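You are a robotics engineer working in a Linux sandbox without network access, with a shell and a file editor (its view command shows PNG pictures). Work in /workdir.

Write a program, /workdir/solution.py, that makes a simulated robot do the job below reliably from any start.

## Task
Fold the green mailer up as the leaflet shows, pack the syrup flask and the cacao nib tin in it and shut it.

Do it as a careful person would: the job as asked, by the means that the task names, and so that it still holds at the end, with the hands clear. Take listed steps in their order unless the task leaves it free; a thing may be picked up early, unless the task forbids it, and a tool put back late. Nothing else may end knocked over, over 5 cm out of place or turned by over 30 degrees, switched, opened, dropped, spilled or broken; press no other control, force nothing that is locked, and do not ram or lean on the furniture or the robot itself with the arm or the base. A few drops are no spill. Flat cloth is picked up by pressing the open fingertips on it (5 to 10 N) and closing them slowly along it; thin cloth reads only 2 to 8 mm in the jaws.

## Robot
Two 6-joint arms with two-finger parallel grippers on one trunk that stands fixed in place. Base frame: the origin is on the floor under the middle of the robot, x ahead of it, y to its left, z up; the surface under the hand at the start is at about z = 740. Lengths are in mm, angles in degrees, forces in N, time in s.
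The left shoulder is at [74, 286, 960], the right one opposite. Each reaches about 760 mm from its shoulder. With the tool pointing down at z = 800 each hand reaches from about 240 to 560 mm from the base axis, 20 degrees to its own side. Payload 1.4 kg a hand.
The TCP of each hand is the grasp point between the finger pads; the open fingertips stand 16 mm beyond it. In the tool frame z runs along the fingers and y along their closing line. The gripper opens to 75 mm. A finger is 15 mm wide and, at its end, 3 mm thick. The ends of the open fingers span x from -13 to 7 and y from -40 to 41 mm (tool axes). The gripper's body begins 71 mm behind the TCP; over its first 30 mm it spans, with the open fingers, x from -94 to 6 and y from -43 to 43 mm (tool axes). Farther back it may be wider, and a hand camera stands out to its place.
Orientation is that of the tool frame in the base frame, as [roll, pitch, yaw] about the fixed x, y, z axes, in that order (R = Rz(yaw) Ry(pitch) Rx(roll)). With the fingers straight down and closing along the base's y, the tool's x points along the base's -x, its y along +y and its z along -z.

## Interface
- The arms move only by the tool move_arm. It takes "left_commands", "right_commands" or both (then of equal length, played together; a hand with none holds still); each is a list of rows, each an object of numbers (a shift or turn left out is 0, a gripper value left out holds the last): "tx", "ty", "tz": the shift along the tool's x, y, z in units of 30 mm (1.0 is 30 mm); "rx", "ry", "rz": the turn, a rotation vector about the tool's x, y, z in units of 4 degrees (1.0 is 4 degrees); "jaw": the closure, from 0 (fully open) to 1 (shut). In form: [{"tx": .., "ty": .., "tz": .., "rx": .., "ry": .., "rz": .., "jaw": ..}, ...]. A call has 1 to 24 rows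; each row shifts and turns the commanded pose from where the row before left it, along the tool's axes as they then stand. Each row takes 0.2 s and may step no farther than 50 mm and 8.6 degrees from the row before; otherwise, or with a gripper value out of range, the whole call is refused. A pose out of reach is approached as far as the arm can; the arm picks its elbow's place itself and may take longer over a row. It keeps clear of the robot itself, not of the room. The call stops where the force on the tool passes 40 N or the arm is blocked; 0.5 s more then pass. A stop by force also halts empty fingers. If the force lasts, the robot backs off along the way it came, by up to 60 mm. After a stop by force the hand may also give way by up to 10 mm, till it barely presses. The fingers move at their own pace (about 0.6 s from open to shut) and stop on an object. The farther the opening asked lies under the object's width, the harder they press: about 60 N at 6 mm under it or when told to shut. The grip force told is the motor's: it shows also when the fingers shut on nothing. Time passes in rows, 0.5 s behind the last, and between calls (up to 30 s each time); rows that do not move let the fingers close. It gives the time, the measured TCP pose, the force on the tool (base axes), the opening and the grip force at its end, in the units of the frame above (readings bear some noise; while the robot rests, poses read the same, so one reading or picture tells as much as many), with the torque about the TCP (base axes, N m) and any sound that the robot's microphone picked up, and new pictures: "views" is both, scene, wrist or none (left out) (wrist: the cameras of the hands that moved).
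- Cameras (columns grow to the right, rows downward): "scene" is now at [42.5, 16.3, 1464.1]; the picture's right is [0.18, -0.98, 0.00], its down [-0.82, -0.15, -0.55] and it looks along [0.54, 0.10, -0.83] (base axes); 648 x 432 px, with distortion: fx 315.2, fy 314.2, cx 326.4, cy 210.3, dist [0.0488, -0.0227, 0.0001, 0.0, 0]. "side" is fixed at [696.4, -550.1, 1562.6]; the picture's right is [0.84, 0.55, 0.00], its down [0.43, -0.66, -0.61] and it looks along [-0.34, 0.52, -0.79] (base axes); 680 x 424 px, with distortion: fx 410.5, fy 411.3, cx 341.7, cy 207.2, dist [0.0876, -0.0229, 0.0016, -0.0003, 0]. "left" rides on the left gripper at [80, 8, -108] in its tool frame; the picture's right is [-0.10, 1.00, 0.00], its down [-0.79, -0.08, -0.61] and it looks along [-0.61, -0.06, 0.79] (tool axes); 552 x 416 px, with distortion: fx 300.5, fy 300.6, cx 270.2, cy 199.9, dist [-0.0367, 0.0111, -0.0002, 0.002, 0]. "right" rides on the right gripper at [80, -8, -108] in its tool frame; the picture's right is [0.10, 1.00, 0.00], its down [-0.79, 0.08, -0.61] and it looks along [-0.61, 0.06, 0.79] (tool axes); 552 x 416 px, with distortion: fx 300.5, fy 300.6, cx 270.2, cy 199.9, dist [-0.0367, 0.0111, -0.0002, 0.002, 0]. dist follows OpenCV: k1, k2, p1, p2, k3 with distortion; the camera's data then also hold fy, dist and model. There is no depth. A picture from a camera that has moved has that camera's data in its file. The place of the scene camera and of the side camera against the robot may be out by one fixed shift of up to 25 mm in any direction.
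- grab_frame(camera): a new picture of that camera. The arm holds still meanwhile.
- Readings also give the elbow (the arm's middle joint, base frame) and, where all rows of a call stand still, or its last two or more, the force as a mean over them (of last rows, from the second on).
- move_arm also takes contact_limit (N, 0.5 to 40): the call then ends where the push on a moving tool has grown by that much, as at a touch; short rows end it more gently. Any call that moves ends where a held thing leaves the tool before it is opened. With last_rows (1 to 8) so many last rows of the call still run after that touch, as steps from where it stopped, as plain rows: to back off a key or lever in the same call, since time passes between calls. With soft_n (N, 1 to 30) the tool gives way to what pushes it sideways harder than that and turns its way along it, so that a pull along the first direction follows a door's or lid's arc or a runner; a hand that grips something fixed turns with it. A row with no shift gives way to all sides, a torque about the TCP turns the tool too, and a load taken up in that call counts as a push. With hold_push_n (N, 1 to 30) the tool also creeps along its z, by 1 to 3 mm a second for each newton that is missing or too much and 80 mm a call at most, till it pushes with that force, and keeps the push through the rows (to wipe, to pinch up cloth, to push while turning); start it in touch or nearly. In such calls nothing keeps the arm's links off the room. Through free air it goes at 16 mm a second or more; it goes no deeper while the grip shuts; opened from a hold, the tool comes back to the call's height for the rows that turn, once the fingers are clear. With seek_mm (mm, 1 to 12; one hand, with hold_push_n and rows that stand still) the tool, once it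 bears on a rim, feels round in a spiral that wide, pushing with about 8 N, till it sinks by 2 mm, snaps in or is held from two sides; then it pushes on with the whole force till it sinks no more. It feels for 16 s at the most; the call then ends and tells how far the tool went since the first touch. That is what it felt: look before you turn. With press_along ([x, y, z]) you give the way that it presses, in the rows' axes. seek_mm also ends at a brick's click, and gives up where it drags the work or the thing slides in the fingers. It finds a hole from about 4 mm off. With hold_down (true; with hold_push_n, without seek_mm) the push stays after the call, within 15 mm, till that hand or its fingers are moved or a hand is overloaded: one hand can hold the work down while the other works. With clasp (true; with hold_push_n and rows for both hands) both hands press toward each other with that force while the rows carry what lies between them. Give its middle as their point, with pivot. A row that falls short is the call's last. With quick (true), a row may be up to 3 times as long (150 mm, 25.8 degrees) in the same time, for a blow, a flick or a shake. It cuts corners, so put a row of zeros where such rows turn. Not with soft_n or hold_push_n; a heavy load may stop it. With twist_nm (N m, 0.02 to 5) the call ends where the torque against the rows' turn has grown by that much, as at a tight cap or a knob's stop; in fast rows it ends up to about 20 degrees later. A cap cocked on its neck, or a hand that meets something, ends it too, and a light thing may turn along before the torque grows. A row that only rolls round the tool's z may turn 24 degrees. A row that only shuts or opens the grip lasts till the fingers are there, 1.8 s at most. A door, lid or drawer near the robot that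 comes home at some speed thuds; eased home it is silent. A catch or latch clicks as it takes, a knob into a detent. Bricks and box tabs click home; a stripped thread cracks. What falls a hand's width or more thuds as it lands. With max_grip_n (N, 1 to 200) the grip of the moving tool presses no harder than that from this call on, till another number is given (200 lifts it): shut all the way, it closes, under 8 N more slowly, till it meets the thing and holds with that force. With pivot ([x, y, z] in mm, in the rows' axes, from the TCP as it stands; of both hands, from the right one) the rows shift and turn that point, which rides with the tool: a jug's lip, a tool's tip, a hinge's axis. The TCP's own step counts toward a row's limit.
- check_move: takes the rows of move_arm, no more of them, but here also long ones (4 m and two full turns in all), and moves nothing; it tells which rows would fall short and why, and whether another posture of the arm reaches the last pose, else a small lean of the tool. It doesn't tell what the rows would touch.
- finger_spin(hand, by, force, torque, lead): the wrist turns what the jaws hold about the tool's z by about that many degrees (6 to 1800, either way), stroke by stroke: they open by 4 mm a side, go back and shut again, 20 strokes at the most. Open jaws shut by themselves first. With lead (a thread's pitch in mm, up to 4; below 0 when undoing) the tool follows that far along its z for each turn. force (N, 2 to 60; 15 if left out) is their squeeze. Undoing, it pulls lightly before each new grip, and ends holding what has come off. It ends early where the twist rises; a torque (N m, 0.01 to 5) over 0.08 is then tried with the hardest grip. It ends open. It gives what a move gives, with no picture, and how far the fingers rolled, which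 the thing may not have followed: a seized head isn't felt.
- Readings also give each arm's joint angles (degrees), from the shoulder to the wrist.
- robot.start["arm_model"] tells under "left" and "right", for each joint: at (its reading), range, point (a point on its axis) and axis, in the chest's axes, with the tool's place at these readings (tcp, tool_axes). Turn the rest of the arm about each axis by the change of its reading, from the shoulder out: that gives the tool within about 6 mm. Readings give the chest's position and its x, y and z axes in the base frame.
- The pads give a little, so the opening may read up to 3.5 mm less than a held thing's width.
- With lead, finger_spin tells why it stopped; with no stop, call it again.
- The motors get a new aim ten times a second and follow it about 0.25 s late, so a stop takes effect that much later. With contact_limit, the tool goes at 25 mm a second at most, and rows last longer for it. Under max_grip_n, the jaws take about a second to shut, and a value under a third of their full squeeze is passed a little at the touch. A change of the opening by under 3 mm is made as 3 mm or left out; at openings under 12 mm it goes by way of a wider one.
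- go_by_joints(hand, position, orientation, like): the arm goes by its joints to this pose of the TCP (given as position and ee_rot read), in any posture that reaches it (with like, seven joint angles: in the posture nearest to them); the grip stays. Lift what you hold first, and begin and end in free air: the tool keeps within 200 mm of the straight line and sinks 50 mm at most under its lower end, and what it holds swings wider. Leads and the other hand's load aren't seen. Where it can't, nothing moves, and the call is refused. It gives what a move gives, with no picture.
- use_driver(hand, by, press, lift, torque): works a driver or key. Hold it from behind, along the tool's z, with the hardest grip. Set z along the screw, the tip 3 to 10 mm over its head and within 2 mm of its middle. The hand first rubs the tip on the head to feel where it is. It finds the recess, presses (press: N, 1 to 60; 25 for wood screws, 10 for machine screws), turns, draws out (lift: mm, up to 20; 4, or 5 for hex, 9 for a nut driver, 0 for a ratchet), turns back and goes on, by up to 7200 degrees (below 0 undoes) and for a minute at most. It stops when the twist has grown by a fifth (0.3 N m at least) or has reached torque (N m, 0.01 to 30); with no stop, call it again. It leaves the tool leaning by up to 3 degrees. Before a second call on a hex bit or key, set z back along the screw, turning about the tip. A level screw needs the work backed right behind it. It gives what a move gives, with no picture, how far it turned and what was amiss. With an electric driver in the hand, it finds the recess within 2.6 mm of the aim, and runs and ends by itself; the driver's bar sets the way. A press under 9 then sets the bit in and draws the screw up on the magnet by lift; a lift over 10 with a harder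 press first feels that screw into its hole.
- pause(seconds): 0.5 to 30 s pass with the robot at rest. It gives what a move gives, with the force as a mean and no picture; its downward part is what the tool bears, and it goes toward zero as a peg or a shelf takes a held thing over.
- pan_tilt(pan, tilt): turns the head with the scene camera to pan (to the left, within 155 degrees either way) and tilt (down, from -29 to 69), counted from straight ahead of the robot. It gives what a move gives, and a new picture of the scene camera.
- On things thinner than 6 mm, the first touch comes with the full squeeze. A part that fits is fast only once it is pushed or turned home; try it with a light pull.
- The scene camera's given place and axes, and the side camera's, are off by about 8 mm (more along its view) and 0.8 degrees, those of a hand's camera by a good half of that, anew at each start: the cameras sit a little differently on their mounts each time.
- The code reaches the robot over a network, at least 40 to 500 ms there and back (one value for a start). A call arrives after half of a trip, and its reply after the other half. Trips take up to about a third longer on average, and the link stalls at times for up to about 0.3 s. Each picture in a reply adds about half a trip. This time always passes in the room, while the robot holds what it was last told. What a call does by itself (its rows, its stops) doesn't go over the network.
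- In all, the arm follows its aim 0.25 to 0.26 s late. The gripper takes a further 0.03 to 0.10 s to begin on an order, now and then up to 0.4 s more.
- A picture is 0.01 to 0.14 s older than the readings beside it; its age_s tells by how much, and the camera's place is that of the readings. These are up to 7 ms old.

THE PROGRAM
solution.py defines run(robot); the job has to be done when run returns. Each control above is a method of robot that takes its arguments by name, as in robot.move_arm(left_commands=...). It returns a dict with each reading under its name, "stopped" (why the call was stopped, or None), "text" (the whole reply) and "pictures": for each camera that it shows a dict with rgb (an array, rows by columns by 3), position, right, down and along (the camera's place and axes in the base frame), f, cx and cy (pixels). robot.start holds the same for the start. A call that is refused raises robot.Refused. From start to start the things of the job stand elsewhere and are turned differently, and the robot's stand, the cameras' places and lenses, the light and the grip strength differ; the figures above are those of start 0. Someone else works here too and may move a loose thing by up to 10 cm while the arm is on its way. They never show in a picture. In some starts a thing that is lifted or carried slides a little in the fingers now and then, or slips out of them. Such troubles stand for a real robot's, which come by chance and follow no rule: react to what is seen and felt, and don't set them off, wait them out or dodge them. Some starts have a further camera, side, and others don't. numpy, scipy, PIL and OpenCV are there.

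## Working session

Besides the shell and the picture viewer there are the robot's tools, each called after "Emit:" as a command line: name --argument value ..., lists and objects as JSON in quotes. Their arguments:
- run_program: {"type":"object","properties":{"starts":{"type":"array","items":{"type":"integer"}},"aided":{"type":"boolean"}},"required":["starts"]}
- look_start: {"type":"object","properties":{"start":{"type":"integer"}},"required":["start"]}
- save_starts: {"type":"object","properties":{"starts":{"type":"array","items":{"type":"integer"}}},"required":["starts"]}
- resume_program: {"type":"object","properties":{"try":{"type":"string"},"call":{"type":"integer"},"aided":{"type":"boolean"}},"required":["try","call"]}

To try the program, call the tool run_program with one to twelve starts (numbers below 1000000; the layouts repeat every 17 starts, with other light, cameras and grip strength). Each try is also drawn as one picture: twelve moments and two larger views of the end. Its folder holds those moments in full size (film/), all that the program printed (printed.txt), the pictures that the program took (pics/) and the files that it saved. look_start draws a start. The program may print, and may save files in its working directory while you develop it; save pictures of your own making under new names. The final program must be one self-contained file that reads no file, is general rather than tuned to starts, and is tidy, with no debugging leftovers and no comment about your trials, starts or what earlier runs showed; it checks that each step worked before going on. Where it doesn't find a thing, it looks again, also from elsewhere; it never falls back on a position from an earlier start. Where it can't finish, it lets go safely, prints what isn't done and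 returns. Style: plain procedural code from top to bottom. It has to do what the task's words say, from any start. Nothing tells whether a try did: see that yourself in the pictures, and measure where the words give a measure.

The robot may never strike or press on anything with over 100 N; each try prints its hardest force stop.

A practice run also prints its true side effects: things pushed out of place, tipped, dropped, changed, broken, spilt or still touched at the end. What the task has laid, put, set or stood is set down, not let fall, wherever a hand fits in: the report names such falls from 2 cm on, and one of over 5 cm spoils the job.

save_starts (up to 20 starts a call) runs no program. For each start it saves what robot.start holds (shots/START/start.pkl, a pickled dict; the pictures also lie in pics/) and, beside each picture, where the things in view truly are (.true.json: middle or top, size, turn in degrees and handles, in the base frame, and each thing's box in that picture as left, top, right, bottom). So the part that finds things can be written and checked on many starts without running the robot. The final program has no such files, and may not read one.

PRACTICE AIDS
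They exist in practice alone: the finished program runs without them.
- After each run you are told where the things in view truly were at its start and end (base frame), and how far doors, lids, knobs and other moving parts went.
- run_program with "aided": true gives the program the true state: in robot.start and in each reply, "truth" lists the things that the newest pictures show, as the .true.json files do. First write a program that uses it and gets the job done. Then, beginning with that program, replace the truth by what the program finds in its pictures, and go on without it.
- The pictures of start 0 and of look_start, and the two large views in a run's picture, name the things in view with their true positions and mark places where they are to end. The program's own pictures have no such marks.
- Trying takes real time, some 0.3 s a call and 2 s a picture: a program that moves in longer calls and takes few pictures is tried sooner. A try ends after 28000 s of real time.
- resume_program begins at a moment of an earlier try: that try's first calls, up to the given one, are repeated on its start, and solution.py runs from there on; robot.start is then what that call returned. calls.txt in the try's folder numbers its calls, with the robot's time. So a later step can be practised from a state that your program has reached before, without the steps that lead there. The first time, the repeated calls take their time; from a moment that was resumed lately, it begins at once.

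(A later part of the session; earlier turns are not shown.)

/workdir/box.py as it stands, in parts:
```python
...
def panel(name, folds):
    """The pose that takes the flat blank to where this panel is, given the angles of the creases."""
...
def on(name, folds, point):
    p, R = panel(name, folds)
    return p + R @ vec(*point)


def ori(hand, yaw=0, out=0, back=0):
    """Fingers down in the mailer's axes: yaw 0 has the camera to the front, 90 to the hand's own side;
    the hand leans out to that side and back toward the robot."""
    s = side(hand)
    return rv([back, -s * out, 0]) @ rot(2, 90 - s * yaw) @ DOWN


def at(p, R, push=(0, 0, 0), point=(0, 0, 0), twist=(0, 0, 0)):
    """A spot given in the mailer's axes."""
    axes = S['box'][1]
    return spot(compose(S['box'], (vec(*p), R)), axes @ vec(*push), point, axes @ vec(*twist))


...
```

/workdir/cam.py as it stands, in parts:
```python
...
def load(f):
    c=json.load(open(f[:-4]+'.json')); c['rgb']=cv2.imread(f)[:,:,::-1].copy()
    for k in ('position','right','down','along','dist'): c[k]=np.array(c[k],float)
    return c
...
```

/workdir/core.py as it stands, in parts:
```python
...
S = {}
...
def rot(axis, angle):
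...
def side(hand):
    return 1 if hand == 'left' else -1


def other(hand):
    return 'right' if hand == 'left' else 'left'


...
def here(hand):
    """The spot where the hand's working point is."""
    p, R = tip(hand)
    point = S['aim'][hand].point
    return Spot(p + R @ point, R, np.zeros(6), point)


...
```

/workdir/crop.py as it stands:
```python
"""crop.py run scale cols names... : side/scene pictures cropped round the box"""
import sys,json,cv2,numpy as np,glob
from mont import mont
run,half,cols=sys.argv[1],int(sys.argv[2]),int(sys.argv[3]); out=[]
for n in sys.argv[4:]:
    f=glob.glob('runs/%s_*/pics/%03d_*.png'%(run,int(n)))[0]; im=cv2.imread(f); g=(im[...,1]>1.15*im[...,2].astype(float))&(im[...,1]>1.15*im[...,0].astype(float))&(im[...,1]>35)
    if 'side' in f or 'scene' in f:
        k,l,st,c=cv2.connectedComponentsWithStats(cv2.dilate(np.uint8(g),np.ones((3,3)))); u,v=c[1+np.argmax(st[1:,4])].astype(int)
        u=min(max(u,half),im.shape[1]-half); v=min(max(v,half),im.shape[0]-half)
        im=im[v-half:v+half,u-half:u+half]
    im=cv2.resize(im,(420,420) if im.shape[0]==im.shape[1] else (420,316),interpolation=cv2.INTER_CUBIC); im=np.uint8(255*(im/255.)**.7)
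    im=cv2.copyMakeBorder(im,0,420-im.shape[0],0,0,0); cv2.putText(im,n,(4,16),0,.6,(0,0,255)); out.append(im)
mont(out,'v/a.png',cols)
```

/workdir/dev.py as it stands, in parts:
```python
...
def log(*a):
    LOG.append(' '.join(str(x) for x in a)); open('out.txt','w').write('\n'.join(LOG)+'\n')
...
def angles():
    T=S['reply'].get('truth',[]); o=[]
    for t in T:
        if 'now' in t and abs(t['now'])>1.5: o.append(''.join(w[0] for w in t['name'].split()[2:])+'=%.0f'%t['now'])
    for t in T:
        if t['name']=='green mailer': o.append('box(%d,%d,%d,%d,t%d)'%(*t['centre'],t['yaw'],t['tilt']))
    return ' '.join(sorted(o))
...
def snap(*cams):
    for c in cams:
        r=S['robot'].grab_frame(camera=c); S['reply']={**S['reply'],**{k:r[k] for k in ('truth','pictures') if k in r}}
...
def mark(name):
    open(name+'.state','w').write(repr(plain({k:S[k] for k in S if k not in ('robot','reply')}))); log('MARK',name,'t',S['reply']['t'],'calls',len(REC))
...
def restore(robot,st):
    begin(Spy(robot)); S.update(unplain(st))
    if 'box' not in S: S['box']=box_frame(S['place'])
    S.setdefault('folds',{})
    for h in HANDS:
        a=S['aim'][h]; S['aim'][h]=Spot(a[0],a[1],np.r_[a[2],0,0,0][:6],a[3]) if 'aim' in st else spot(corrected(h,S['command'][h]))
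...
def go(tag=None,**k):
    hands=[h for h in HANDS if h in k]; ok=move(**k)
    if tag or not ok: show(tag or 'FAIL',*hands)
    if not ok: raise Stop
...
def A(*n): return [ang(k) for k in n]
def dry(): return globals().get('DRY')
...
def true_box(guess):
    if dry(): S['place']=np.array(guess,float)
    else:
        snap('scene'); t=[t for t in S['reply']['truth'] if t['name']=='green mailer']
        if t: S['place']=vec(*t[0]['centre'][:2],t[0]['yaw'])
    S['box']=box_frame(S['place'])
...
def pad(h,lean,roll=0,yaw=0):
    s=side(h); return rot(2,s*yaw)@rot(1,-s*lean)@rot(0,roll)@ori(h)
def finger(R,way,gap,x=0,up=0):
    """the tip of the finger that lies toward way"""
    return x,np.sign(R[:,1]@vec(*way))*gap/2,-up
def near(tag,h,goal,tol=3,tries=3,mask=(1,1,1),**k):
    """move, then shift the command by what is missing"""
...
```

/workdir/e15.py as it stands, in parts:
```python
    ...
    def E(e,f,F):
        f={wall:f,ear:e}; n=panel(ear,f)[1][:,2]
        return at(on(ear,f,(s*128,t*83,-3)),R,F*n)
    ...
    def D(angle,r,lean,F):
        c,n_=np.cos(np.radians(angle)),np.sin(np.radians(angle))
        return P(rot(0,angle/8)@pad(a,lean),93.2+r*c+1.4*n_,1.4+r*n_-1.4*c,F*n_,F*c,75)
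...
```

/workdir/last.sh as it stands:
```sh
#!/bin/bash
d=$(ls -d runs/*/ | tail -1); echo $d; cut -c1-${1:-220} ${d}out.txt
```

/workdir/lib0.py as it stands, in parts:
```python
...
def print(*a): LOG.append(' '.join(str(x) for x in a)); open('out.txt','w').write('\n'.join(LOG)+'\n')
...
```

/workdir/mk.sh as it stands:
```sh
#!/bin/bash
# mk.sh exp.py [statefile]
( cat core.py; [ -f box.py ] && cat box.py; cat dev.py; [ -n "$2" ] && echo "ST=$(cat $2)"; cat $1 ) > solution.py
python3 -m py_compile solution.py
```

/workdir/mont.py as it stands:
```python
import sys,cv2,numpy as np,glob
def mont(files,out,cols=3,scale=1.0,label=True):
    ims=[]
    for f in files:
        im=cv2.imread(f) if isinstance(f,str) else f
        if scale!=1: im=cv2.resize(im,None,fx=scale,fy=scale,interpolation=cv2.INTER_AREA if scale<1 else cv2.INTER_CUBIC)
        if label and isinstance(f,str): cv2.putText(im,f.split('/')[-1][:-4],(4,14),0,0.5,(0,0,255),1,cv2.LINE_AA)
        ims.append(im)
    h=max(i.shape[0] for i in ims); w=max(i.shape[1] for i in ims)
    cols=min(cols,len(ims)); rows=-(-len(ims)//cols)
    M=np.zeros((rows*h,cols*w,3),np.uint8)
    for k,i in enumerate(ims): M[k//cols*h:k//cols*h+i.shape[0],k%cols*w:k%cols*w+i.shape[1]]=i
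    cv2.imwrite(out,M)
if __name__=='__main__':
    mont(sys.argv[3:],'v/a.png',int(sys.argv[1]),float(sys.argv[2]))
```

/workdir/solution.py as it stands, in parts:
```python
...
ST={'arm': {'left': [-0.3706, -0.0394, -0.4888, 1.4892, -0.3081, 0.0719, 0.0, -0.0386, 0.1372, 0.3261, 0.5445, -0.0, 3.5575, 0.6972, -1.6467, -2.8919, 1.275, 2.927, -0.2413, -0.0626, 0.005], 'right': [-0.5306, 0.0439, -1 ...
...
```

View /workdir/v/a.png

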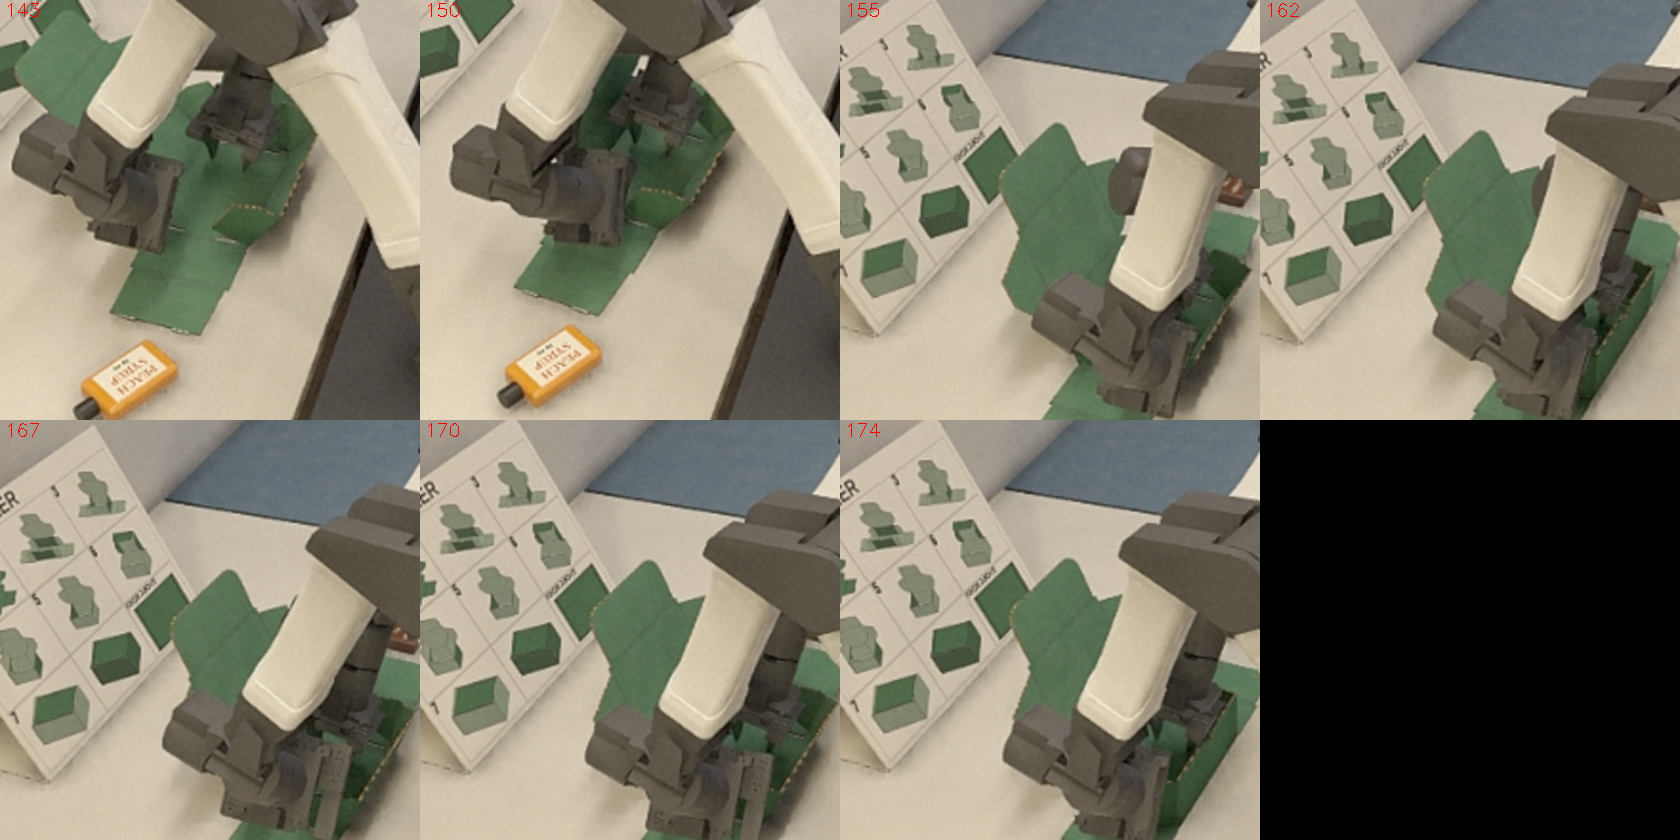

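```bash
cd /workdir
cat > e16.py <<'E'
def F(**k): S['folds'].update(k)
def holder(b,x,lean):
    s=side(b); Rb=ori(b,90,lean,12)
    return lambda z,F=0,N=0: at((-s*x-s*z*lean/150,13-z*.15,z),Rb,(s*N,0,-F))
def hold(b,*k):
    H=holder(b,*k); go(gap=40,**{b:[H(130),H(40)]}); go('hold',step=15,**{b:[H(9),H(5,20)]})
def unhold(b,*k):
    H=holder(b,*k); go(**{b:[H(8),H(130)]})
def ear_spot(a,t,e,f,F):
    s=-side(a); wall='bw' if t>0 else 'fw'; ear=('r' if s>0 else 'l')+wall[0]+'e'
    R=rot(2,-s*14)@ori(a,-66,43) if t>0 else rot(2,s*10)@ori(a,-84,43)
    f={wall:f,ear:e}; return at(on(ear,f,(s*124,t*83,-3)),R,F*panel(ear,f)[1][:,2])
def overfold(a,t):
    s=-side(a); wall='bw' if t>0 else 'fw'; ear=('r' if s>0 else 'l')+wall[0]+'e'; E=lambda *k:ear_spot(a,t,*k); R=E(0,0,0).R; R=S['box'][1].T@R
    go(gap=0,**{a:[at((s*160,t*40,70),R),at((s*125,t*45,42),R)]})
    F(**{wall:58,ear:158}); near('over',a,[E(80,60,1),E(115,60,2),E(140,60,2),E(162,60,2)],step=12,mask=(1,1,0),tol=5,tries=1); snap('side')
    F(**{wall:55,ear:82}); go('out',step=20,**{a:[E(125,60,1),E(90,60,0),at((s*140,t*40,45),R)]})
def door_spot(a,angle,r,lean,F):
    s=-side(a); c,n=np.cos(np.radians(angle)),np.sin(np.radians(angle)); R=rot(0,angle/10)@pad(a,lean)
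    return at((s*(93.2+r*c+1.4*n),-5,1.4+r*n-1.4*c),R,(-s*F*n,0,F*c),finger(R,(s,0,-.5),75,5))
def raise_wall(a,t):
    s=-side(a); wall='bw' if t>0 else 'fw'; R=ori(a,-90,47); gap=24
    P=lambda y,z,F=0,N=0: at((s*74,t*y,z),R,(0,-t*N,-F),finger(R,(0,t,0),gap,-5))
    go(gap=gap,**{a:[P(54,98)]}); go('on',step=8,**{a:[P(54,78),P(54,70,4)]})
    F(**{wall:80}); go('wall',step=8,**{a:[P(42,68,5,.5),P(26,66,5,.5)]})
    g=here(a); F(**{wall:68}); go('left',step=12,**{a:[g._replace(p=g.p+[0,0,8]),g._replace(p=g.p+[0,0,32])]})
def rails(b):
    s=-side(b); R=ori(b,-90,47); P=lambda z,F=0: at((s*72,0,z),R,(0,0,-F),(-5,0,0))
    go(gap=75,**{b:[P(95)]}); near('over',b,P(82),tol=2,tries=2,mask=(0,1,0)); bias=S['aim'][b].p-P(82).p; Q=lambda *k:P(*k)._replace(p=P(*k).p+bias)
    go('touch',step=6,**{b:[Q(74),Q(68,8)]}); snap('side',b)
    F(fw=90,bw=90); go('rails',step=1.5,gap=50,gradual=True,**{b:Q(66,12)})
    go('rails',step=1.5,gap=30,gradual=True,**{b:Q(62,15)}); snap('side',b)
def W(a,lean,x,z,N=0,T=0,gap=58):
    s=-side(a); R=rot(0,20)@pad(a,lean); return at((s*x,-14,z),R,(-s*N,0,-T),finger(R,(s,0,-.5),gap))
def wrap(a):
    b=other(a); s=-side(a); w='r' if s>0 else 'l'; n=(w+'ow',w+'wt',w+'iw')
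    def G(*f): S['folds'].update(zip(n,f)); F(**{w+'fe':90,w+'be':90})
    G(75,0,0); go('w1',step=15,gap=58,**{a:[W(a,66,160,48),W(a,62,125,50,1)]})
    G(90,25,10); near('w2',a,W(a,55,98,52,3,1),step=12,mask=(1,0,1)); snap('side')
    G(90,65,15); go('w3',step=12,**{a:W(a,25,98,56,2,3)}); snap('side')
    G(90,90,30); go('w4',step=12,**{a:W(a,0,98,55,0,4)}); snap('side',b); mark('w4')
    G(90,90,60); go('w5',step=6,gap=44,gradual=True,**{a:W(a,0,97,35,0,4,44)}); snap('side',b)
    G(90,90,80); go('w6',step=3,gap=22,gradual=True,**{a:W(a,0,96,24,0,2,22)}); mark('w6')
    go('w7',gap=0,max_grip_n=20,rest=6,**{a:W(a,0,96,22,0,1,10)}); snap('side',b); log(angles()); mark('w7')
    go('w8',gap=0,max_grip_n=200,rest=6,**{a:W(a,0,96,22,0,1,10)}); snap('side',b); log(angles())
    go('open',gap=50,rest=3,**{a:W(a,0,96,22,0,0,10)}); snap('side',b); log(angles())
def main(robot):
    restore(robot,ST); S['folds'].update(fw=57,bw=46,lbe=69,lfe=74,rbe=56,rfe=78); true_box((368,8,-90)); a='right'; b='left'
    g=S['aim'][b]._replace(push=np.zeros(6)); H=holder(b,34,33)
    go('hold',step=15,gap=40,left=[g._replace(p=g.p+[0,0,4]),H(14),H(5,20)]); D=lambda *k:door_spot(a,*k)
    F(row=90); go('door',step=15,gap=75,right=[D(60,64,50,1),D(90,62,40,2.5)])
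    F(row=122,rfe=130,rbe=130); near('over',a,D(122,62,30,3.5),step=12,mask=(1,0,0)); snap('side')
    F(row=63,rfe=78,rbe=78); go('back',step=20,right=[D(90,64,40,2),D(60,68,50,0),D(45,76,55,0),D(45,175,55,0)])
    unhold(b,34,33); go(left=[at((-150,0,120),ori(b,0,35)),at((-190,30,90),ori(b,-60,43))],right=[at((150,0,190),ori(a,30,30)),at((60,-10,160),ori(a,90,0,12))]); true_box((368,8,-90))
    hold(a,42,0); overfold(b,1); overfold(b,-1); snap('scene'); mark('lears')
    go(left=at((-110,-20,100),ori(b,-88,45))); raise_wall(b,1); raise_wall(b,-1); true_box((368,8,-90)); log(angles()); mark('raised')
    rails(b); snap('scene'); log(angles()); mark('rails')
    if not dry() and min(x or 90 for x in A('fw','bw'))<76: return
    unhold(a,42,0); go(right=[at((110,-20,170),ori(a,60,25,15)),W(a,45,200,160),W(a,60,220,90),W(a,66,200,50)]); snap('scene'); log(angles()); mark('ready')
    wrap(a)
E
./mk.sh e16.py runs/035_start1/rdoor.state; Z=1100 python3 dry.py 2>&1 | cut -c1-200 | grep -v '^   *[a-zM]' | head -60
```

```text
1 t5 l 19 | boxl 8.3 body lfe 18 | boxr -9.1 f-1.1 riw 18
    ^ hold
2 t7 r 8 | hands 34.0 f-1.3 f+1.0 7 | boxl 8.3 body lfe 7 | boxr 12.9 f-1.1 riw 7
    ^ door
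3 t8 r 3 | hands 2.4 f+1.4 f+1.1 2 | cmd 26.4 j5 f+1.0 2 | boxl 8.3 body lfe 2 | boxr 1.7 f+1.2 riw 2
4 t12 r 13 | hands 12.8 f-1.3 f+1.0 0 | boxl 8.3 body lfe 12
    ^ back
5 t14 l 8 | boxl 8.8 body lfe 1
6 t20 lr 24
7 t22 r 5
8 t24 r 9 | boxr 12.1 cam riw 8
    ^ hold
9 t26 l 5 | boxr 12.1 cam riw 0
10 t29 l 9 | hands -17.1 cam j5 8 | cmd 6.2 cam j5 8 | boxl 7.9 f-1.1 lbe 8 | boxr 12.1 cam riw 8
11 t31 l 7 | hands -8.2 cam j5 0 | cmd 11.6 cam j5 0 | boxr 12.1 cam riw 6
    ^ out
12 t33 l 5 | boxr 12.1 cam riw 0
13 t35 l 9 | hands 22.9 f-1.0 f+1.3 8 | cmd 15.2 f-1.0 body 8 | boxl 11.0 f+1.1 lfe 8 | boxr 12.1 cam riw 8
14 t37 l 7 | hands 25.9 f-1.0 f+1.3 0 | cmd 21.4 f-1.0 body 0 | boxr 12.1 cam riw 6
    ^ out
15 t39 l 2 | boxr 12.1 cam riw 0
16 t40 l 3 | hands 14.5 f+1.0 body 2 | cmd 18.8 f+1.0 j5 1 | boxr 12.1 cam riw 0
17 t42 l 6 | hands 14.5 f+1.0 body 0 | cmd 23.1 f+1.0 j5 0 | boxl 1.1 f-1.1 lbe 5 | boxr 12.1 cam riw 0
    ^ on
18 t44 l 5 | hands 10.9 cam j5 4 | boxl 2.5 f-1.1 lbe 4 | boxr 12.1 cam riw 4
    ^ wall
19 t46 l 5 | hands 11.9 cam j5 0 | cmd 3.7 f+1.0 j5 4 | boxr 12.1 cam riw 4
    ^ left
20 t47 l 3 | hands 13.9 f-1.0 body 0 | cmd -0.9 f-1.0 j5 1 | ik 10 l [ 12  18 139   7  44 108] 2 | boxr 12.1 cam riw 0
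21 t49 l 5 | hands 14.5 f+1.0 body 0 | cmd 12.1 f-1.1 j5 0 | ik 10 l [ 12  19 139   6  44 108] 0 | boxl 1.1 f+1.1 lfe 4 | boxr 12.1 cam riw 0
    ^ on
22 t51 l 5 | hands 14.5 f+1.0 body 0 | ik 10 l [ 12  26 139   2  48 107] 0 | boxl 2.5 f+1.1 lfe 4 | boxr 12.1 cam riw 4
    ^ wall
23 t52 l 5 | hands 13.7 f+1.0 body 2 | cmd 2.5 f-1.0 j5 4 | boxr 12.1 cam riw 4
    ^ left
    
24 t53 l 1 | hands 12.5 f-1.0 body 0 | cmd 18.3 f+1.0 j5 0 | boxr 12.1 cam riw 0
25 t54 l 1 | hands 12.5 f+1.0 body 0 | cmd 26.2 f+1.1 j5 0 | boxl 11.7 f+1.1 lfe 0 | boxr 12.1 cam riw 0
26 t56 l 6 | hands 11.0 cam j5 5 | cmd 27.9 f+1.0 body 1 | boxl -0.1 f-1.1 lbe 5 | boxr 12.1 cam riw 0
    ^ touch
27 t58 l 2 | hands 10.4 cam j5 1 | cmd 18.8 cam j5 1 | boxl 2.8 f-1.1 lbe 1 | boxr -0.2 j5 tf 1
    ^ rails
28 t59 l 3 | hands 9.6 cam j5 2 | cmd 12.4 cam j5 2 | boxl 1.9 f+1.1 lfe 2 | boxr -0.2 j5 tf 0
    ^ rails
    
29 t61 r 7 | hands 6.6 cam j5 3 | cmd -1.4 cam j5 1 | boxl 1.9 f+1.1 lfe 0 | boxr -0.1 j5 tf 0
30 t66 r 20 | boxl 1.9 f+1.1 lfe 1
    
31 t68 r 6 | boxl 1.9 f+1.1 lfe 5 | boxr -7.2 f+1.1 riw 5
    ^ w1
32 t69 r 3 | boxl 1.9 f+1.1 lfe 2 | boxr 7.4 f+1.1 riw 2
33 t71 r 5 | plate 34.0 cam  r 4 | boxl 1.9 f+1.1 lfe 4 | boxr 3.8 f-1.4 rlw 4
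    ^ w3
34 t73 r 4 | plate 32.0 cam  r 2 | boxl 1.9 f+1.1 lfe 3 | boxr 3.6 f-1.1 row 3
    ^ w4
35 t74 r 4 | plate 31.6 cam  r 3 | boxl 1.9 f+1.1 lfe 3 | boxr 2.4 f-1.2 row 3
    ^ w5
36 t76 r 4 | plate 32.4 cam  r 0 | boxl 1.9 f+1.1 lfe 3 | boxr 1.4 f-1.2 row 3
    ^ w6
37 t78 r 7 | plate 37.3 cam  r 0 | boxl 1.9 f+1.1 lfe 0 | boxr -8.9 f+1.2 riw 0
```

```bash
cd /workdir; python3 - <<'E'
s=open('e16.py').read()
i=s.index('def holder'); j=s.index('def hold(')
s=s[:i]+'''def holder(b,x,lean,back=18):
    s=side(b); Rb=ori(b,0,lean,back)
    return lambda z,F=0,N=0: at((-s*x-s*z*lean/150,-6-z*.15,z),Rb,(s*N,0,-F),finger(Rb,(-s,0,-.5),30))
'''+s[j:]
s=s.replace("go(gap=40,**{b:[H(130),H(40)]}); go('hold',step=15,**{b:[H(9),H(5,20)]})","go(gap=30,**{b:[H(130),H(40)]}); go('hold',step=15,**{b:[H(8),H(3,18)]})")
s=s.replace("H=holder(b,34,33)","H=holder(b,50,18,6)").replace("go('hold',step=15,gap=40,left=[g._replace(p=g.p+[0,0,4]),H(14),H(5,20)])","go('hold',step=20,gap=30,left=[g._replace(p=g.p+[0,0,4]),g._replace(p=g.p+[0,0,70]),H(75),H(10),H(3,18)])")
s=s.replace("unhold(b,34,33)","unhold(b,50,18,6)").replace("a,42,0)","a,38,12)").replace("at((60,-10,160),ori(a,90,0,12))","at((60,-10,160),ori(a,0,12,18))").replace("at((110,-20,170),ori(a,60,25,15))","W(a,20,130,170)")
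open('e16.py','w').write(s)
E
./mk.sh e16.py runs/035_start1/rdoor.state; Z=1100 python3 dry.py 2>&1 | cut -c1-200 | grep -v '^   ' | head -36
```

```text
1 t6 l 24 | boxr -9.1 f-1.1 riw 23
2 t8 l 7 | boxl 2.4 f+1.4 lbe 6 | boxr -9.1 f-1.1 riw 0
3 t10 r 8 | boxl 2.4 f+1.4 lbe 7 | boxr 12.9 f-1.1 riw 7
4 t12 r 3 | hands 12.8 body f+1.0 2 | cmd 24.8 body f+1.0 2 | boxl 2.4 f+1.4 lbe 2 | boxr 1.7 f+1.2 riw 2
5 t15 r 13 | hands 23.8 body f+1.0 0 | boxl 2.4 f+1.4 lbe 12
6 t17 l 7 | boxl 3.4 f+1.3 lbe 0
7 t21 lr 15
8 t23 r 5
9 t26 r 10 | plate 7.5 cam  r 9 | boxr 12.1 body rfe 9
10 t27 l 5 | boxr 12.1 body rfe 0
11 t30 l 9 | boxl 7.9 f-1.1 lbe 8 | boxr 12.1 body rfe 8
12 t32 l 7 | boxr 12.1 body rfe 6
13 t34 l 5 | boxr 12.1 body rfe 0
14 t37 l 9 | boxl 11.0 f+1.1 lfe 8 | boxr 11.9 body rfe 8
15 t39 l 7 | boxr 12.7 body rfe 6
16 t40 l 2 | boxr 12.7 body rfe 0
17 t41 l 3 | boxr 12.7 body rfe 0
18 t43 l 6 | boxl 1.1 f-1.1 lbe 5 | boxr 12.7 body rfe 0
19 t45 l 5 | boxl 2.5 f-1.1 lbe 4 | boxr 12.0 f-1.3 rlw 4
20 t47 l 5 | boxr 12.7 body rfe 4
21 t48 l 3 | ik 10 l [ 12  18 139   7  44 108] 2 | boxr 12.7 body rfe 0
22 t50 l 5 | ik 10 l [ 12  19 139   6  44 108] 0 | boxl 1.1 f+1.1 lfe 4 | boxr 12.7 body rfe 0
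23 t52 l 5 | ik 10 l [ 12  26 139   2  48 107] 0 | boxl 2.5 f+1.1 lfe 4 | boxr 7.9 body rfe 4
24 t54 l 5 | boxr 10.4 body rfe 4
25 t55 l 1 | boxr 10.4 body rfe 0
26 t56 l 1 | boxl 11.7 f+1.1 lfe 0 | boxr 10.4 body rfe 0
27 t58 l 6 | boxl -0.1 f-1.1 lbe 5 | boxr 10.4 body rfe 0
28 t59 l 2 | boxl 2.8 f-1.1 lbe 1 | boxr -8.0 j5 tf 1
29 t60 l 3 | boxl 1.9 f+1.1 lfe 2 | boxr -8.0 j5 tf 0
30 t63 r 7 | plate 21.2 cam  r 0 | boxl 1.9 f+1.1 lfe 0 | boxr -7.8 j5 tf 0
31 t66 r 12 | boxl 1.9 f+1.1 lfe 1
32 t68 r 6 | boxl 1.9 f+1.1 lfe 5 | boxr -7.2 f+1.1 riw 5
33 t69 r 3 | boxl 1.9 f+1.1 lfe 2 | boxr 7.4 f+1.1 riw 2
34 t71 r 5 | plate 34.0 cam  r 4 | boxl 1.9 f+1.1 lfe 4 | boxr 3.8 f-1.4 rlw 4
35 t73 r 4 | plate 32.0 cam  r 2 | boxl 1.9 f+1.1 lfe 3 | boxr 3.6 f-1.1 row 3
36 t74 r 4 | plate 31.6 cam  r 3 | boxl 1.9 f+1.1 lfe 3 | boxr 2.4 f-1.2 row 3
```

```bash
cd /workdir; sed -i 's/-6-z\*.15,z/-3-z*.15,z/; s/b,50,18,6/b,46,18,6/g' e16.py; ./mk.sh e16.py runs/035_start1/rdoor.state; python3 dry.py 2>&1 | cut -c1-200 | grep -v '^   ' | sed -n '2,4p;9p'
```

```text
2 t8 l 7 | boxl 5.2 f+1.3 lbe 6 | boxr -9.1 f-1.1 riw 0
3 t10 r 8 | boxl 5.2 f+1.3 lbe 7 | boxr 12.9 f-1.1 riw 7
4 t12 r 3 | hands 8.9 body f+1.0 2 | cmd 23.4 body f+1.0 2 | boxl 5.2 f+1.3 lbe 2 | boxr 1.7 f+1.2 riw 2
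9 t26 r 10 | plate 10.3 cam  r 9 | boxr 13.1 body rfe 9
```

Emit:
resume_program --try "runs/035_start1" --call 98 --aided true

```text
start 1: the program ran to its end; ended at 303 s after 67 calls; force stops 0; side effects: kit box left front ear is still touched; kit box left back ear is still touched; picture: runs/037_start1/film.png
truly, at the start (base frame, mm): green mailer middle [377.0, 31.0, 741.0], turned -87.0 degrees; syrup flask middle [363.0, 335.0, 751.0], turned 62.0 degrees; green mailer inside top [381.0, 31.0, 743.0], turned -87.0 degrees; cacao nib tin middle [369.0, -333.0, 750.0], turned 85.0 degrees; green mailer left outer wall middle [370.0, 159.0, 741.0], turned to -0.0 degrees (shut 90.0, open 0.0); green mailer left wall top middle [368.0, 197.0, 741.0], turned to 0.0 degrees (shut 90.0, open 0.0); green mailer right front ear middle [294.0, -89.0, 741.0], turned to -0.0 degrees (shut 90.0, open 0.0); green mailer left inner wall middle [366.0, 234.0, 741.0], turned to 0.0 degrees (shut 90.0, open 0.0); green mailer right outer wall middle [384.0, -97.0, 741.0], turned to -0.0 degrees (shut 90.0, open 0.0); green mailer right wall top middle [386.0, -134.0, 741.0], turned to 0.0 degrees (shut 90.0, open 0.0); green mailer left front ear middle [281.0, 141.0, 741.0], turned to -0.0 degrees (shut 90.0, open 0.0); green mailer right inner wall middle [388.0, -172.0, 741.0], turned to 0.0 degrees (shut 90.0, open 0.0); green mailer left back ear middle [460.0, 151.0, 741.0], turned to 0.0 degrees (shut 90.0, open 0.0); green mailer front wall middle [287.0, 26.0, 741.0], turned to 0.0 degrees (shut 90.0, open 0.0); green mailer right back ear middle [473.0, -79.0, 741.0], turned to 0.0 degrees (shut 90.0, open 0.0); green mailer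 back wall middle [468.0, 36.0, 741.0], turned to -0.0 degrees (shut 90.0, open 0.0)
truly, at the end (base frame, mm): green mailer middle [368.0, 8.0, 742.0], turned -90.0 degrees; syrup flask middle [363.0, 335.0, 751.0], turned 62.0 degrees; green mailer inside top [372.0, 8.0, 743.0], turned -90.0 degrees; cacao nib tin middle [369.0, -333.0, 750.0], turned 85.0 degrees; green mailer right front ear middle [335.0, -82.0, 777.0], turned to 89.5 degrees (shut 90.0, open 0.0); green mailer right outer wall middle [369.0, -86.0, 776.0], turned to 89.9 degrees (shut 90.0, open 0.0); green mailer right inner wall middle [369.0, -78.0, 779.0], turned to 109.3 degrees (shut 90.0, open 0.0); green mailer right wall top middle [369.0, -82.0, 812.0], turned to 69.4 degrees (shut 90.0, open 0.0); green mailer left back ear middle [404.0, 107.0, 776.0], turned to 68.0 degrees (shut 90.0, open 0.0); green mailer left front ear middle [333.0, 103.0, 777.0], turned to 77.2 degrees (shut 90.0, open 0.0); green mailer right back ear middle [402.0, -82.0, 776.0], turned to 89.5 degrees (shut 90.0, open 0.0); green mailer left outer wall middle [368.0, 136.0, 742.0], turned to 0.5 degrees (shut 90.0, open 0.0); green mailer left lid wing middle [433.0, 116.0, 865.0], turned to 1.0 degrees (shut 90.0, open 0.0); green mailer front wall middle [309.0, 8.0, 776.0], turned to 85.4 degrees (shut 90.0, open 0.0); green mailer left wall top middle [368.0, 174.0, 742.0], turned to 0.8 degrees (shut 90.0, open 0.0); green mailer back wall middle [427.0, 8.0, 776.0], turned to 86.0 degrees (shut 90.0, open 0.0)
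truly, parts that move: green mailer left outer wall turns from 90 (shut) to 0 (open) degrees: -0 at the start, -0 to 2.5 on the way, 0.5 at the end; green mailer left wall top turns from 90 (shut) to 0 (open) degrees: 0 at the start, 0 to 0.9 on the way, 0.8 at the end; green mailer right front ear turns from 90 (shut) to 0 (open) degrees: -0 at the start, -0 to 157.8 on the way, 89.5 at the end; green mailer left inner wall turns from 90 (shut) to 0 (open) degrees: 0 at the start, 0 to 1 on the way, 1 at the end; green mailer right outer wall turns from 90 (shut) to 0 (open) degrees: -0 at the start, -0 to 122.7 on the way, 89.9 at the end; green mailer right wall top turns from 90 (shut) to 0 (open) degrees: 0 at the start, -1.3 to 97 on the way, 69.4 at the end; green mailer left front ear turns from 90 (shut) to 0 (open) degrees: -0 at the start, -0 to 158.2 on the way, 77.2 at the end; green mailer right inner wall turns from 90 (shut) to 0 (open) degrees: 0 at the start, -1.4 to 110.1 on the way, 109.3 at the end
```

```bash
cd /workdir; ./last.sh 250
```

```text
runs/037_start1/
hold t 216.4 | l [-49.4  -8.1   2.8] lag [3.  4.7 0.2] F [-1.1  0.4 17.6] o 29 | box(368,8,741,-90,t0) bw=46 fw=57 lbe=69 lfe=74 rbe=55 rfe=78 row=47
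door t 218.9 | r [94.9 -8.6 60.8] lag [-0.3  3.6  2.6] F [ 2.3 -1.5 -0.7] o 75 | box(368,8,741,-90,t0) bw=46 fw=57 lbe=69 lfe=74 rbe=92 rfe=92 row=92
over t 222.3 r [63.5 -9.3 51.2] bias [-12.6  -0.    0. ] F [ 6.  -1.5  3.5] o75 | box(368,8,741,-90,t0) bw=38 fw=44 lbe=69 lfe=74 rbe=146 rfe=158 row=123
back t 226.2 | r [215.8  -8.6 119.8] lag [2.2 3.6 4.3] F [-0.1 -0.5 -0.4] o 75 | box(368,8,741,-90,t0) bw=46 fw=55 lbe=69 lfe=74 rbe=79 rfe=88 row=64
hold t 237.3 | r [32.3 -3.4  7.6] lag [ 6.  -0.1 -4.6] F [-1.5  1.1 19.2] o 30 | box(368,7,741,-90,t0) bw=46 fw=55 lbe=69 lfe=74 rbe=79 rfe=88 row=64
over t 241.7 l [-60.2  60.8  33.9] bias [0. 0. 0.] F [-0.6 -3.2  1.6] o0 | box(368,7,741,-90,t0) bw=41 fw=55 lbe=148 lfe=74 rbe=79 rfe=88 row=64
out t 244.3 | l [-139.4   38.5   41.5] lag [-0.6  1.5  3.5] F [ 1.   0.4 -0.2] o 0 | box(368,7,741,-90,t0) bw=48 fw=55 lbe=78 lfe=74 rbe=79 rfe=88 row=64
over t 248.7 l [-59.7 -61.1  31.9] bias [0. 0. 0.] F [-1.   1.4  0.8] o0 | box(368,7,741,-90,t0) bw=48 fw=53 lbe=78 lfe=158 rbe=79 rfe=88 row=64
out t 251.3 | l [-138.2  -41.1   46.6] lag [-1.8  1.1 -1.6] F [ 1.  -1.4  1.1] o 0 | box(368,7,741,-90,t0) bw=48 fw=55 lbe=78 lfe=84 rbe=79 rfe=88 row=64
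MARK lears t 251.3 calls 23
on t 256.3 | l [-74.   54.4  72. ] lag [ 0.  -0.4 -2. ] F [-0.3  0.4  4.3] o 24 | box(368,7,741,-90,t0) bw=46 fw=55 lbe=79 lfe=84 rbe=79 rfe=88 row=64
wall t 258.1 | l [-75.1  12.9  60.9] lag [ 1.1 13.1  5.1] F [-0.3 -0.4  3.7] o 24 | box(368,7,741,-90,t0) bw=82 fw=55 lbe=77 lfe=84 rbe=82 rfe=88 row=60
left t 259.7 | l [-75.4  10.3  89.7] lag [0.2 2.6 3.2] F [-1.3  2.  -1.6] o 24 | box(368,7,741,-90,t0) bw=66 fw=55 lbe=77 lfe=84 rbe=79 rfe=88 row=60
on t 262.8 | l [-76.7 -51.3  71. ] lag [ 2.7 -2.7 -1. ] F [-0.1 -0.7  5.8] o 24 | box(368,7,741,-90,t0) bw=66 fw=57 lbe=77 lfe=86 rbe=79 rfe=88 row=60
wall t 264.6 | l [-75.5 -20.9  64.1] lag [ 1.5 -5.1  1.9] F [-0.1 -0.2  3.1] o 24 | box(368,7,741,-90,t0) bw=66 fw=82 lbe=77 lfe=88 rbe=79 rfe=88 row=60
left t 266.2 | l [-75.1 -22.3  94.4] lag [-0.4  1.3  1.7] F [ 0.1 -0.2 -0.5] o 24 | box(368,7,741,-90,t0) bw=66 fw=71 lbe=77 lfe=84 rbe=79 rfe=88 row=60
box(368,7,741,-90,t0) bw=66 fw=71 lbe=77 lfe=84 rbe=79 rfe=88 row=60
MARK raised t 266.2 calls 33
over t 268.6 l [-71.6   1.4  83.1] bias [0. 0. 0.] F [ 0.5 -0.8 -0.2] o75 | box(368,7,741,-90,t0) bw=66 fw=71 lbe=77 lfe=84 rbe=79 rfe=88 row=60
touch t 270.6 | l [-73.3   1.7  68.3] lag [ 1.3 -1.7 -0.3] F [-1.1  0.3  9.9] o 75 | box(368,7,741,-90,t0) bw=64 fw=73 lbe=77 lfe=84 rbe=79 rfe=88 row=60
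rails t 272.7 | l [-74.2   1.2  64.5] lag [ 2.2 -1.2  1.5] F [-0.2  0.3 13.8] o 50 | box(368,7,741,-90,t0) bw=76 fw=79 lbe=75 lfe=82 rbe=79 rfe=88 row=59
rails t 274.1 | l [-76.2   1.6  58.9] lag [ 4.2 -1.6  3.1] F [-1.4 -0.5 18.1] o 30 | box(368,7,741,-90,t0) bw=85 fw=85 lbe=72 lfe=81 rbe=84 rfe=88 row=59
box(368,7,741,-90,t0) bw=85 fw=85 lbe=72 lfe=81 rbe=84 rfe=88 row=59
MARK rails t 274.1 calls 43
box(368,7,742,-90,t0) bw=85 fw=85 lbe=72 lfe=80 rfe=88 row=59
MARK ready t 280.8 calls 46
w1 t 283.2 | r [123.6 -12.1  50.7] lag [ 1.4 -1.9 -0.7] F [ 0.4  1.6 -0.8] o 58 | box(368,7,742,-90,t0) bw=85 lbe=72 lfe=80 rbe=90 rfe=90 row=90
w2 t 284.6 r [ 98.  -16.   53.5] bias [0. 0. 0.] F [3.4 0.2 0.1] o58 | box(368,8,745,-90,t2) bw=85 lbe=72 lfe=81 low=2 rbe=96 rfe=96 riw=11 row=91 rwt=44
w3 t 286.8 | r [ 96.8 -24.   50.2] lag [ 1.2 10.   5.8] F [ 1.5 -0.9  0.9] o 58 | box(368,8,741,-90,t0) bw=86 fw=85 lbe=68 lfe=77 rbe=91 rfe=92 riw=10 row=90 rwt=80
w4 t 288.9 | r [100.3 -26.6  47.8] lag [-2.3 12.6  7.2] F [ 2.  -2.9  2. ] o 58 | box(368,8,741,-90,t0) bw=86 fw=85 lbe=68 lfe=77 rbe=90 rfe=90 riw=23 row=90 rwt=97
MARK w4 t 288.9 calls 54
w5 t 291.3 | r [ 93.8 -19.2  33.2] lag [3.2 5.2 1.8] F [-0.4 -0.2  2.6] o 45 | box(368,7,741,-90,t0) bw=86 fw=85 lbe=68 lfe=77 rbe=90 rfe=90 riw=42 row=90 rwt=97
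w6 t 293.8 | r [ 92.6 -17.4  28.4] lag [ 3.4  3.4 -4.4] F [ 1.5 -2.2  7.8] o 24 | box(368,7,741,-90,t0) bw=86 fw=85 lbe=68 lfe=77 rbe=90 rfe=90 riw=69 row=90 rwt=93
MARK w6 t 293.8 calls 58
w7 t 296.0 | r [ 89.1 -18.5  27.6] lag [ 6.9  4.5 -5.6] F [ 0.7 -3.   6.4] o 21 | box(368,7,741,-90,t0) bw=86 fw=85 lbe=68 lfe=77 rbe=89 rfe=89 riw=78 row=89 rwt=87
box(368,7,741,-90,t0) bw=86 fw=85 lbe=68 lfe=77 rbe=89 rfe=89 riw=78 row=90 rwt=87
MARK w7 t 296.0 calls 61
w8 t 299.5 | r [ 94.4 -19.   27.2] lag [ 1.6  5.  -5.2] F [-0.6 -0.1  7.8] o 8 | box(368,8,741,-90,t0) bw=86 fw=85 lbe=68 lfe=77 rbe=90 rfe=90 riw=110 row=90 rwt=70
box(368,8,741,-90,t0) bw=86 fw=85 lbe=68 lfe=77 rbe=90 rfe=90 riw=110 row=90 rwt=70
open t 301.9 | r [ 96.3 -15.2  24.3] lag [-0.3  1.2 -2.3] F [ 0.8 -0.5  1.3] o 50 | box(368,8,742,-90,t0) bw=86 fw=85 lbe=68 lfe=77 rbe=90 rfe=90 riw=109 row=90 rwt=69
box(368,8,742,-90,t0) bw=86 fw=85 lbe=68 lfe=77 rbe=90 rfe=90 riw=109 row=90 rwt=69
```

```bash
cd /workdir
python3 - <<'E'
import pickle
R=pickle.load(open('runs/037_start1/rec.pkl','rb'))
for i,(n,k,c,o) in enumerate(R):
    if i>=52 and n=='move_arm':
        print(i,o['t'],o['right_opening'],o['right_grasp_force'],[l for l in o['text'].split('\n') if not l.startswith(('t:','left_','right_','chest','head'))], [k for k in o if 'sound' in k])
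print([t for t in R[-1][3]['truth'] if 'right' in t['name']][:3])
E
tail -5 runs/037_start1/calls.txt; ls runs/037_start1/pics | grep png | tail -12; python3 crop.py 037 100 4 $(ls runs/037_start1/pics | grep -E 'png' | cut -c1-3 | tail -12)
```

```text
54 291.3 44.6 0.8 ["right joints allow a turn about the tool's z of: [70.0, -170.0]"] []
57 293.8 23.8 9.0 ["right joints allow a turn about the tool's z of: [80.0, -170.0]"] []
58 296.0 20.8 16.9 ["right joints allow a turn about the tool's z of: [80.0, -160.0]"] []
61 299.5 8.2 59.9 ["right joints allow a turn about the tool's z of: [80.0, -160.0]"] []
64 301.9 49.8 0.2 ["right joints allow a turn about the tool's z of: [80.0, -160.0]"] []
[{'name': 'green mailer right front ear', 'centre': [335.0, -82.0, 777.0], 'handles': [[354.0, -83.0, 774.0]], 'moves': 'turns', 'axis': [-0.08, 0.0, 1.0], 'pivot': [309.0, -82.0, 777.0], 'now': 89.5, 'shut_open': [90.0, 0.0]}, {'name': 'green mailer right outer wall', 'centre': [369.0, -86.0, 776.0], 'moves': 'turns', 'axis': [-1.0, 0.0, 0.0], 'pivot': [369.0, -86.0, 742.0], 'now': 89.9, 'shut_open': [90.0, 0.0]}, {'name': 'green mailer right inner wall', 'centre': [369.0, -78.0, 779.0], 'handles': [[369.0, -78.0, 753.0]], 'moves': 'turns', 'axis': [-1.0, 0.0, 0.0], 'pivot': [369.0, -79.0, 813.0], 'now': 109.3, 'shut_open': [90.0, 0.0]}]
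161 299.8 s grab_frame
162 300.2 s grab_frame
163 301.9 s move_arm
164 302.2 s grab_frame
165 302.6 s grab_frame
187_side.png
189_side.png
191_side.png
192_left.png
194_side.png
195_left.png
199_side.png
200_left.png
202_side.png
203_left.png
205_side.png
206_left.png
```

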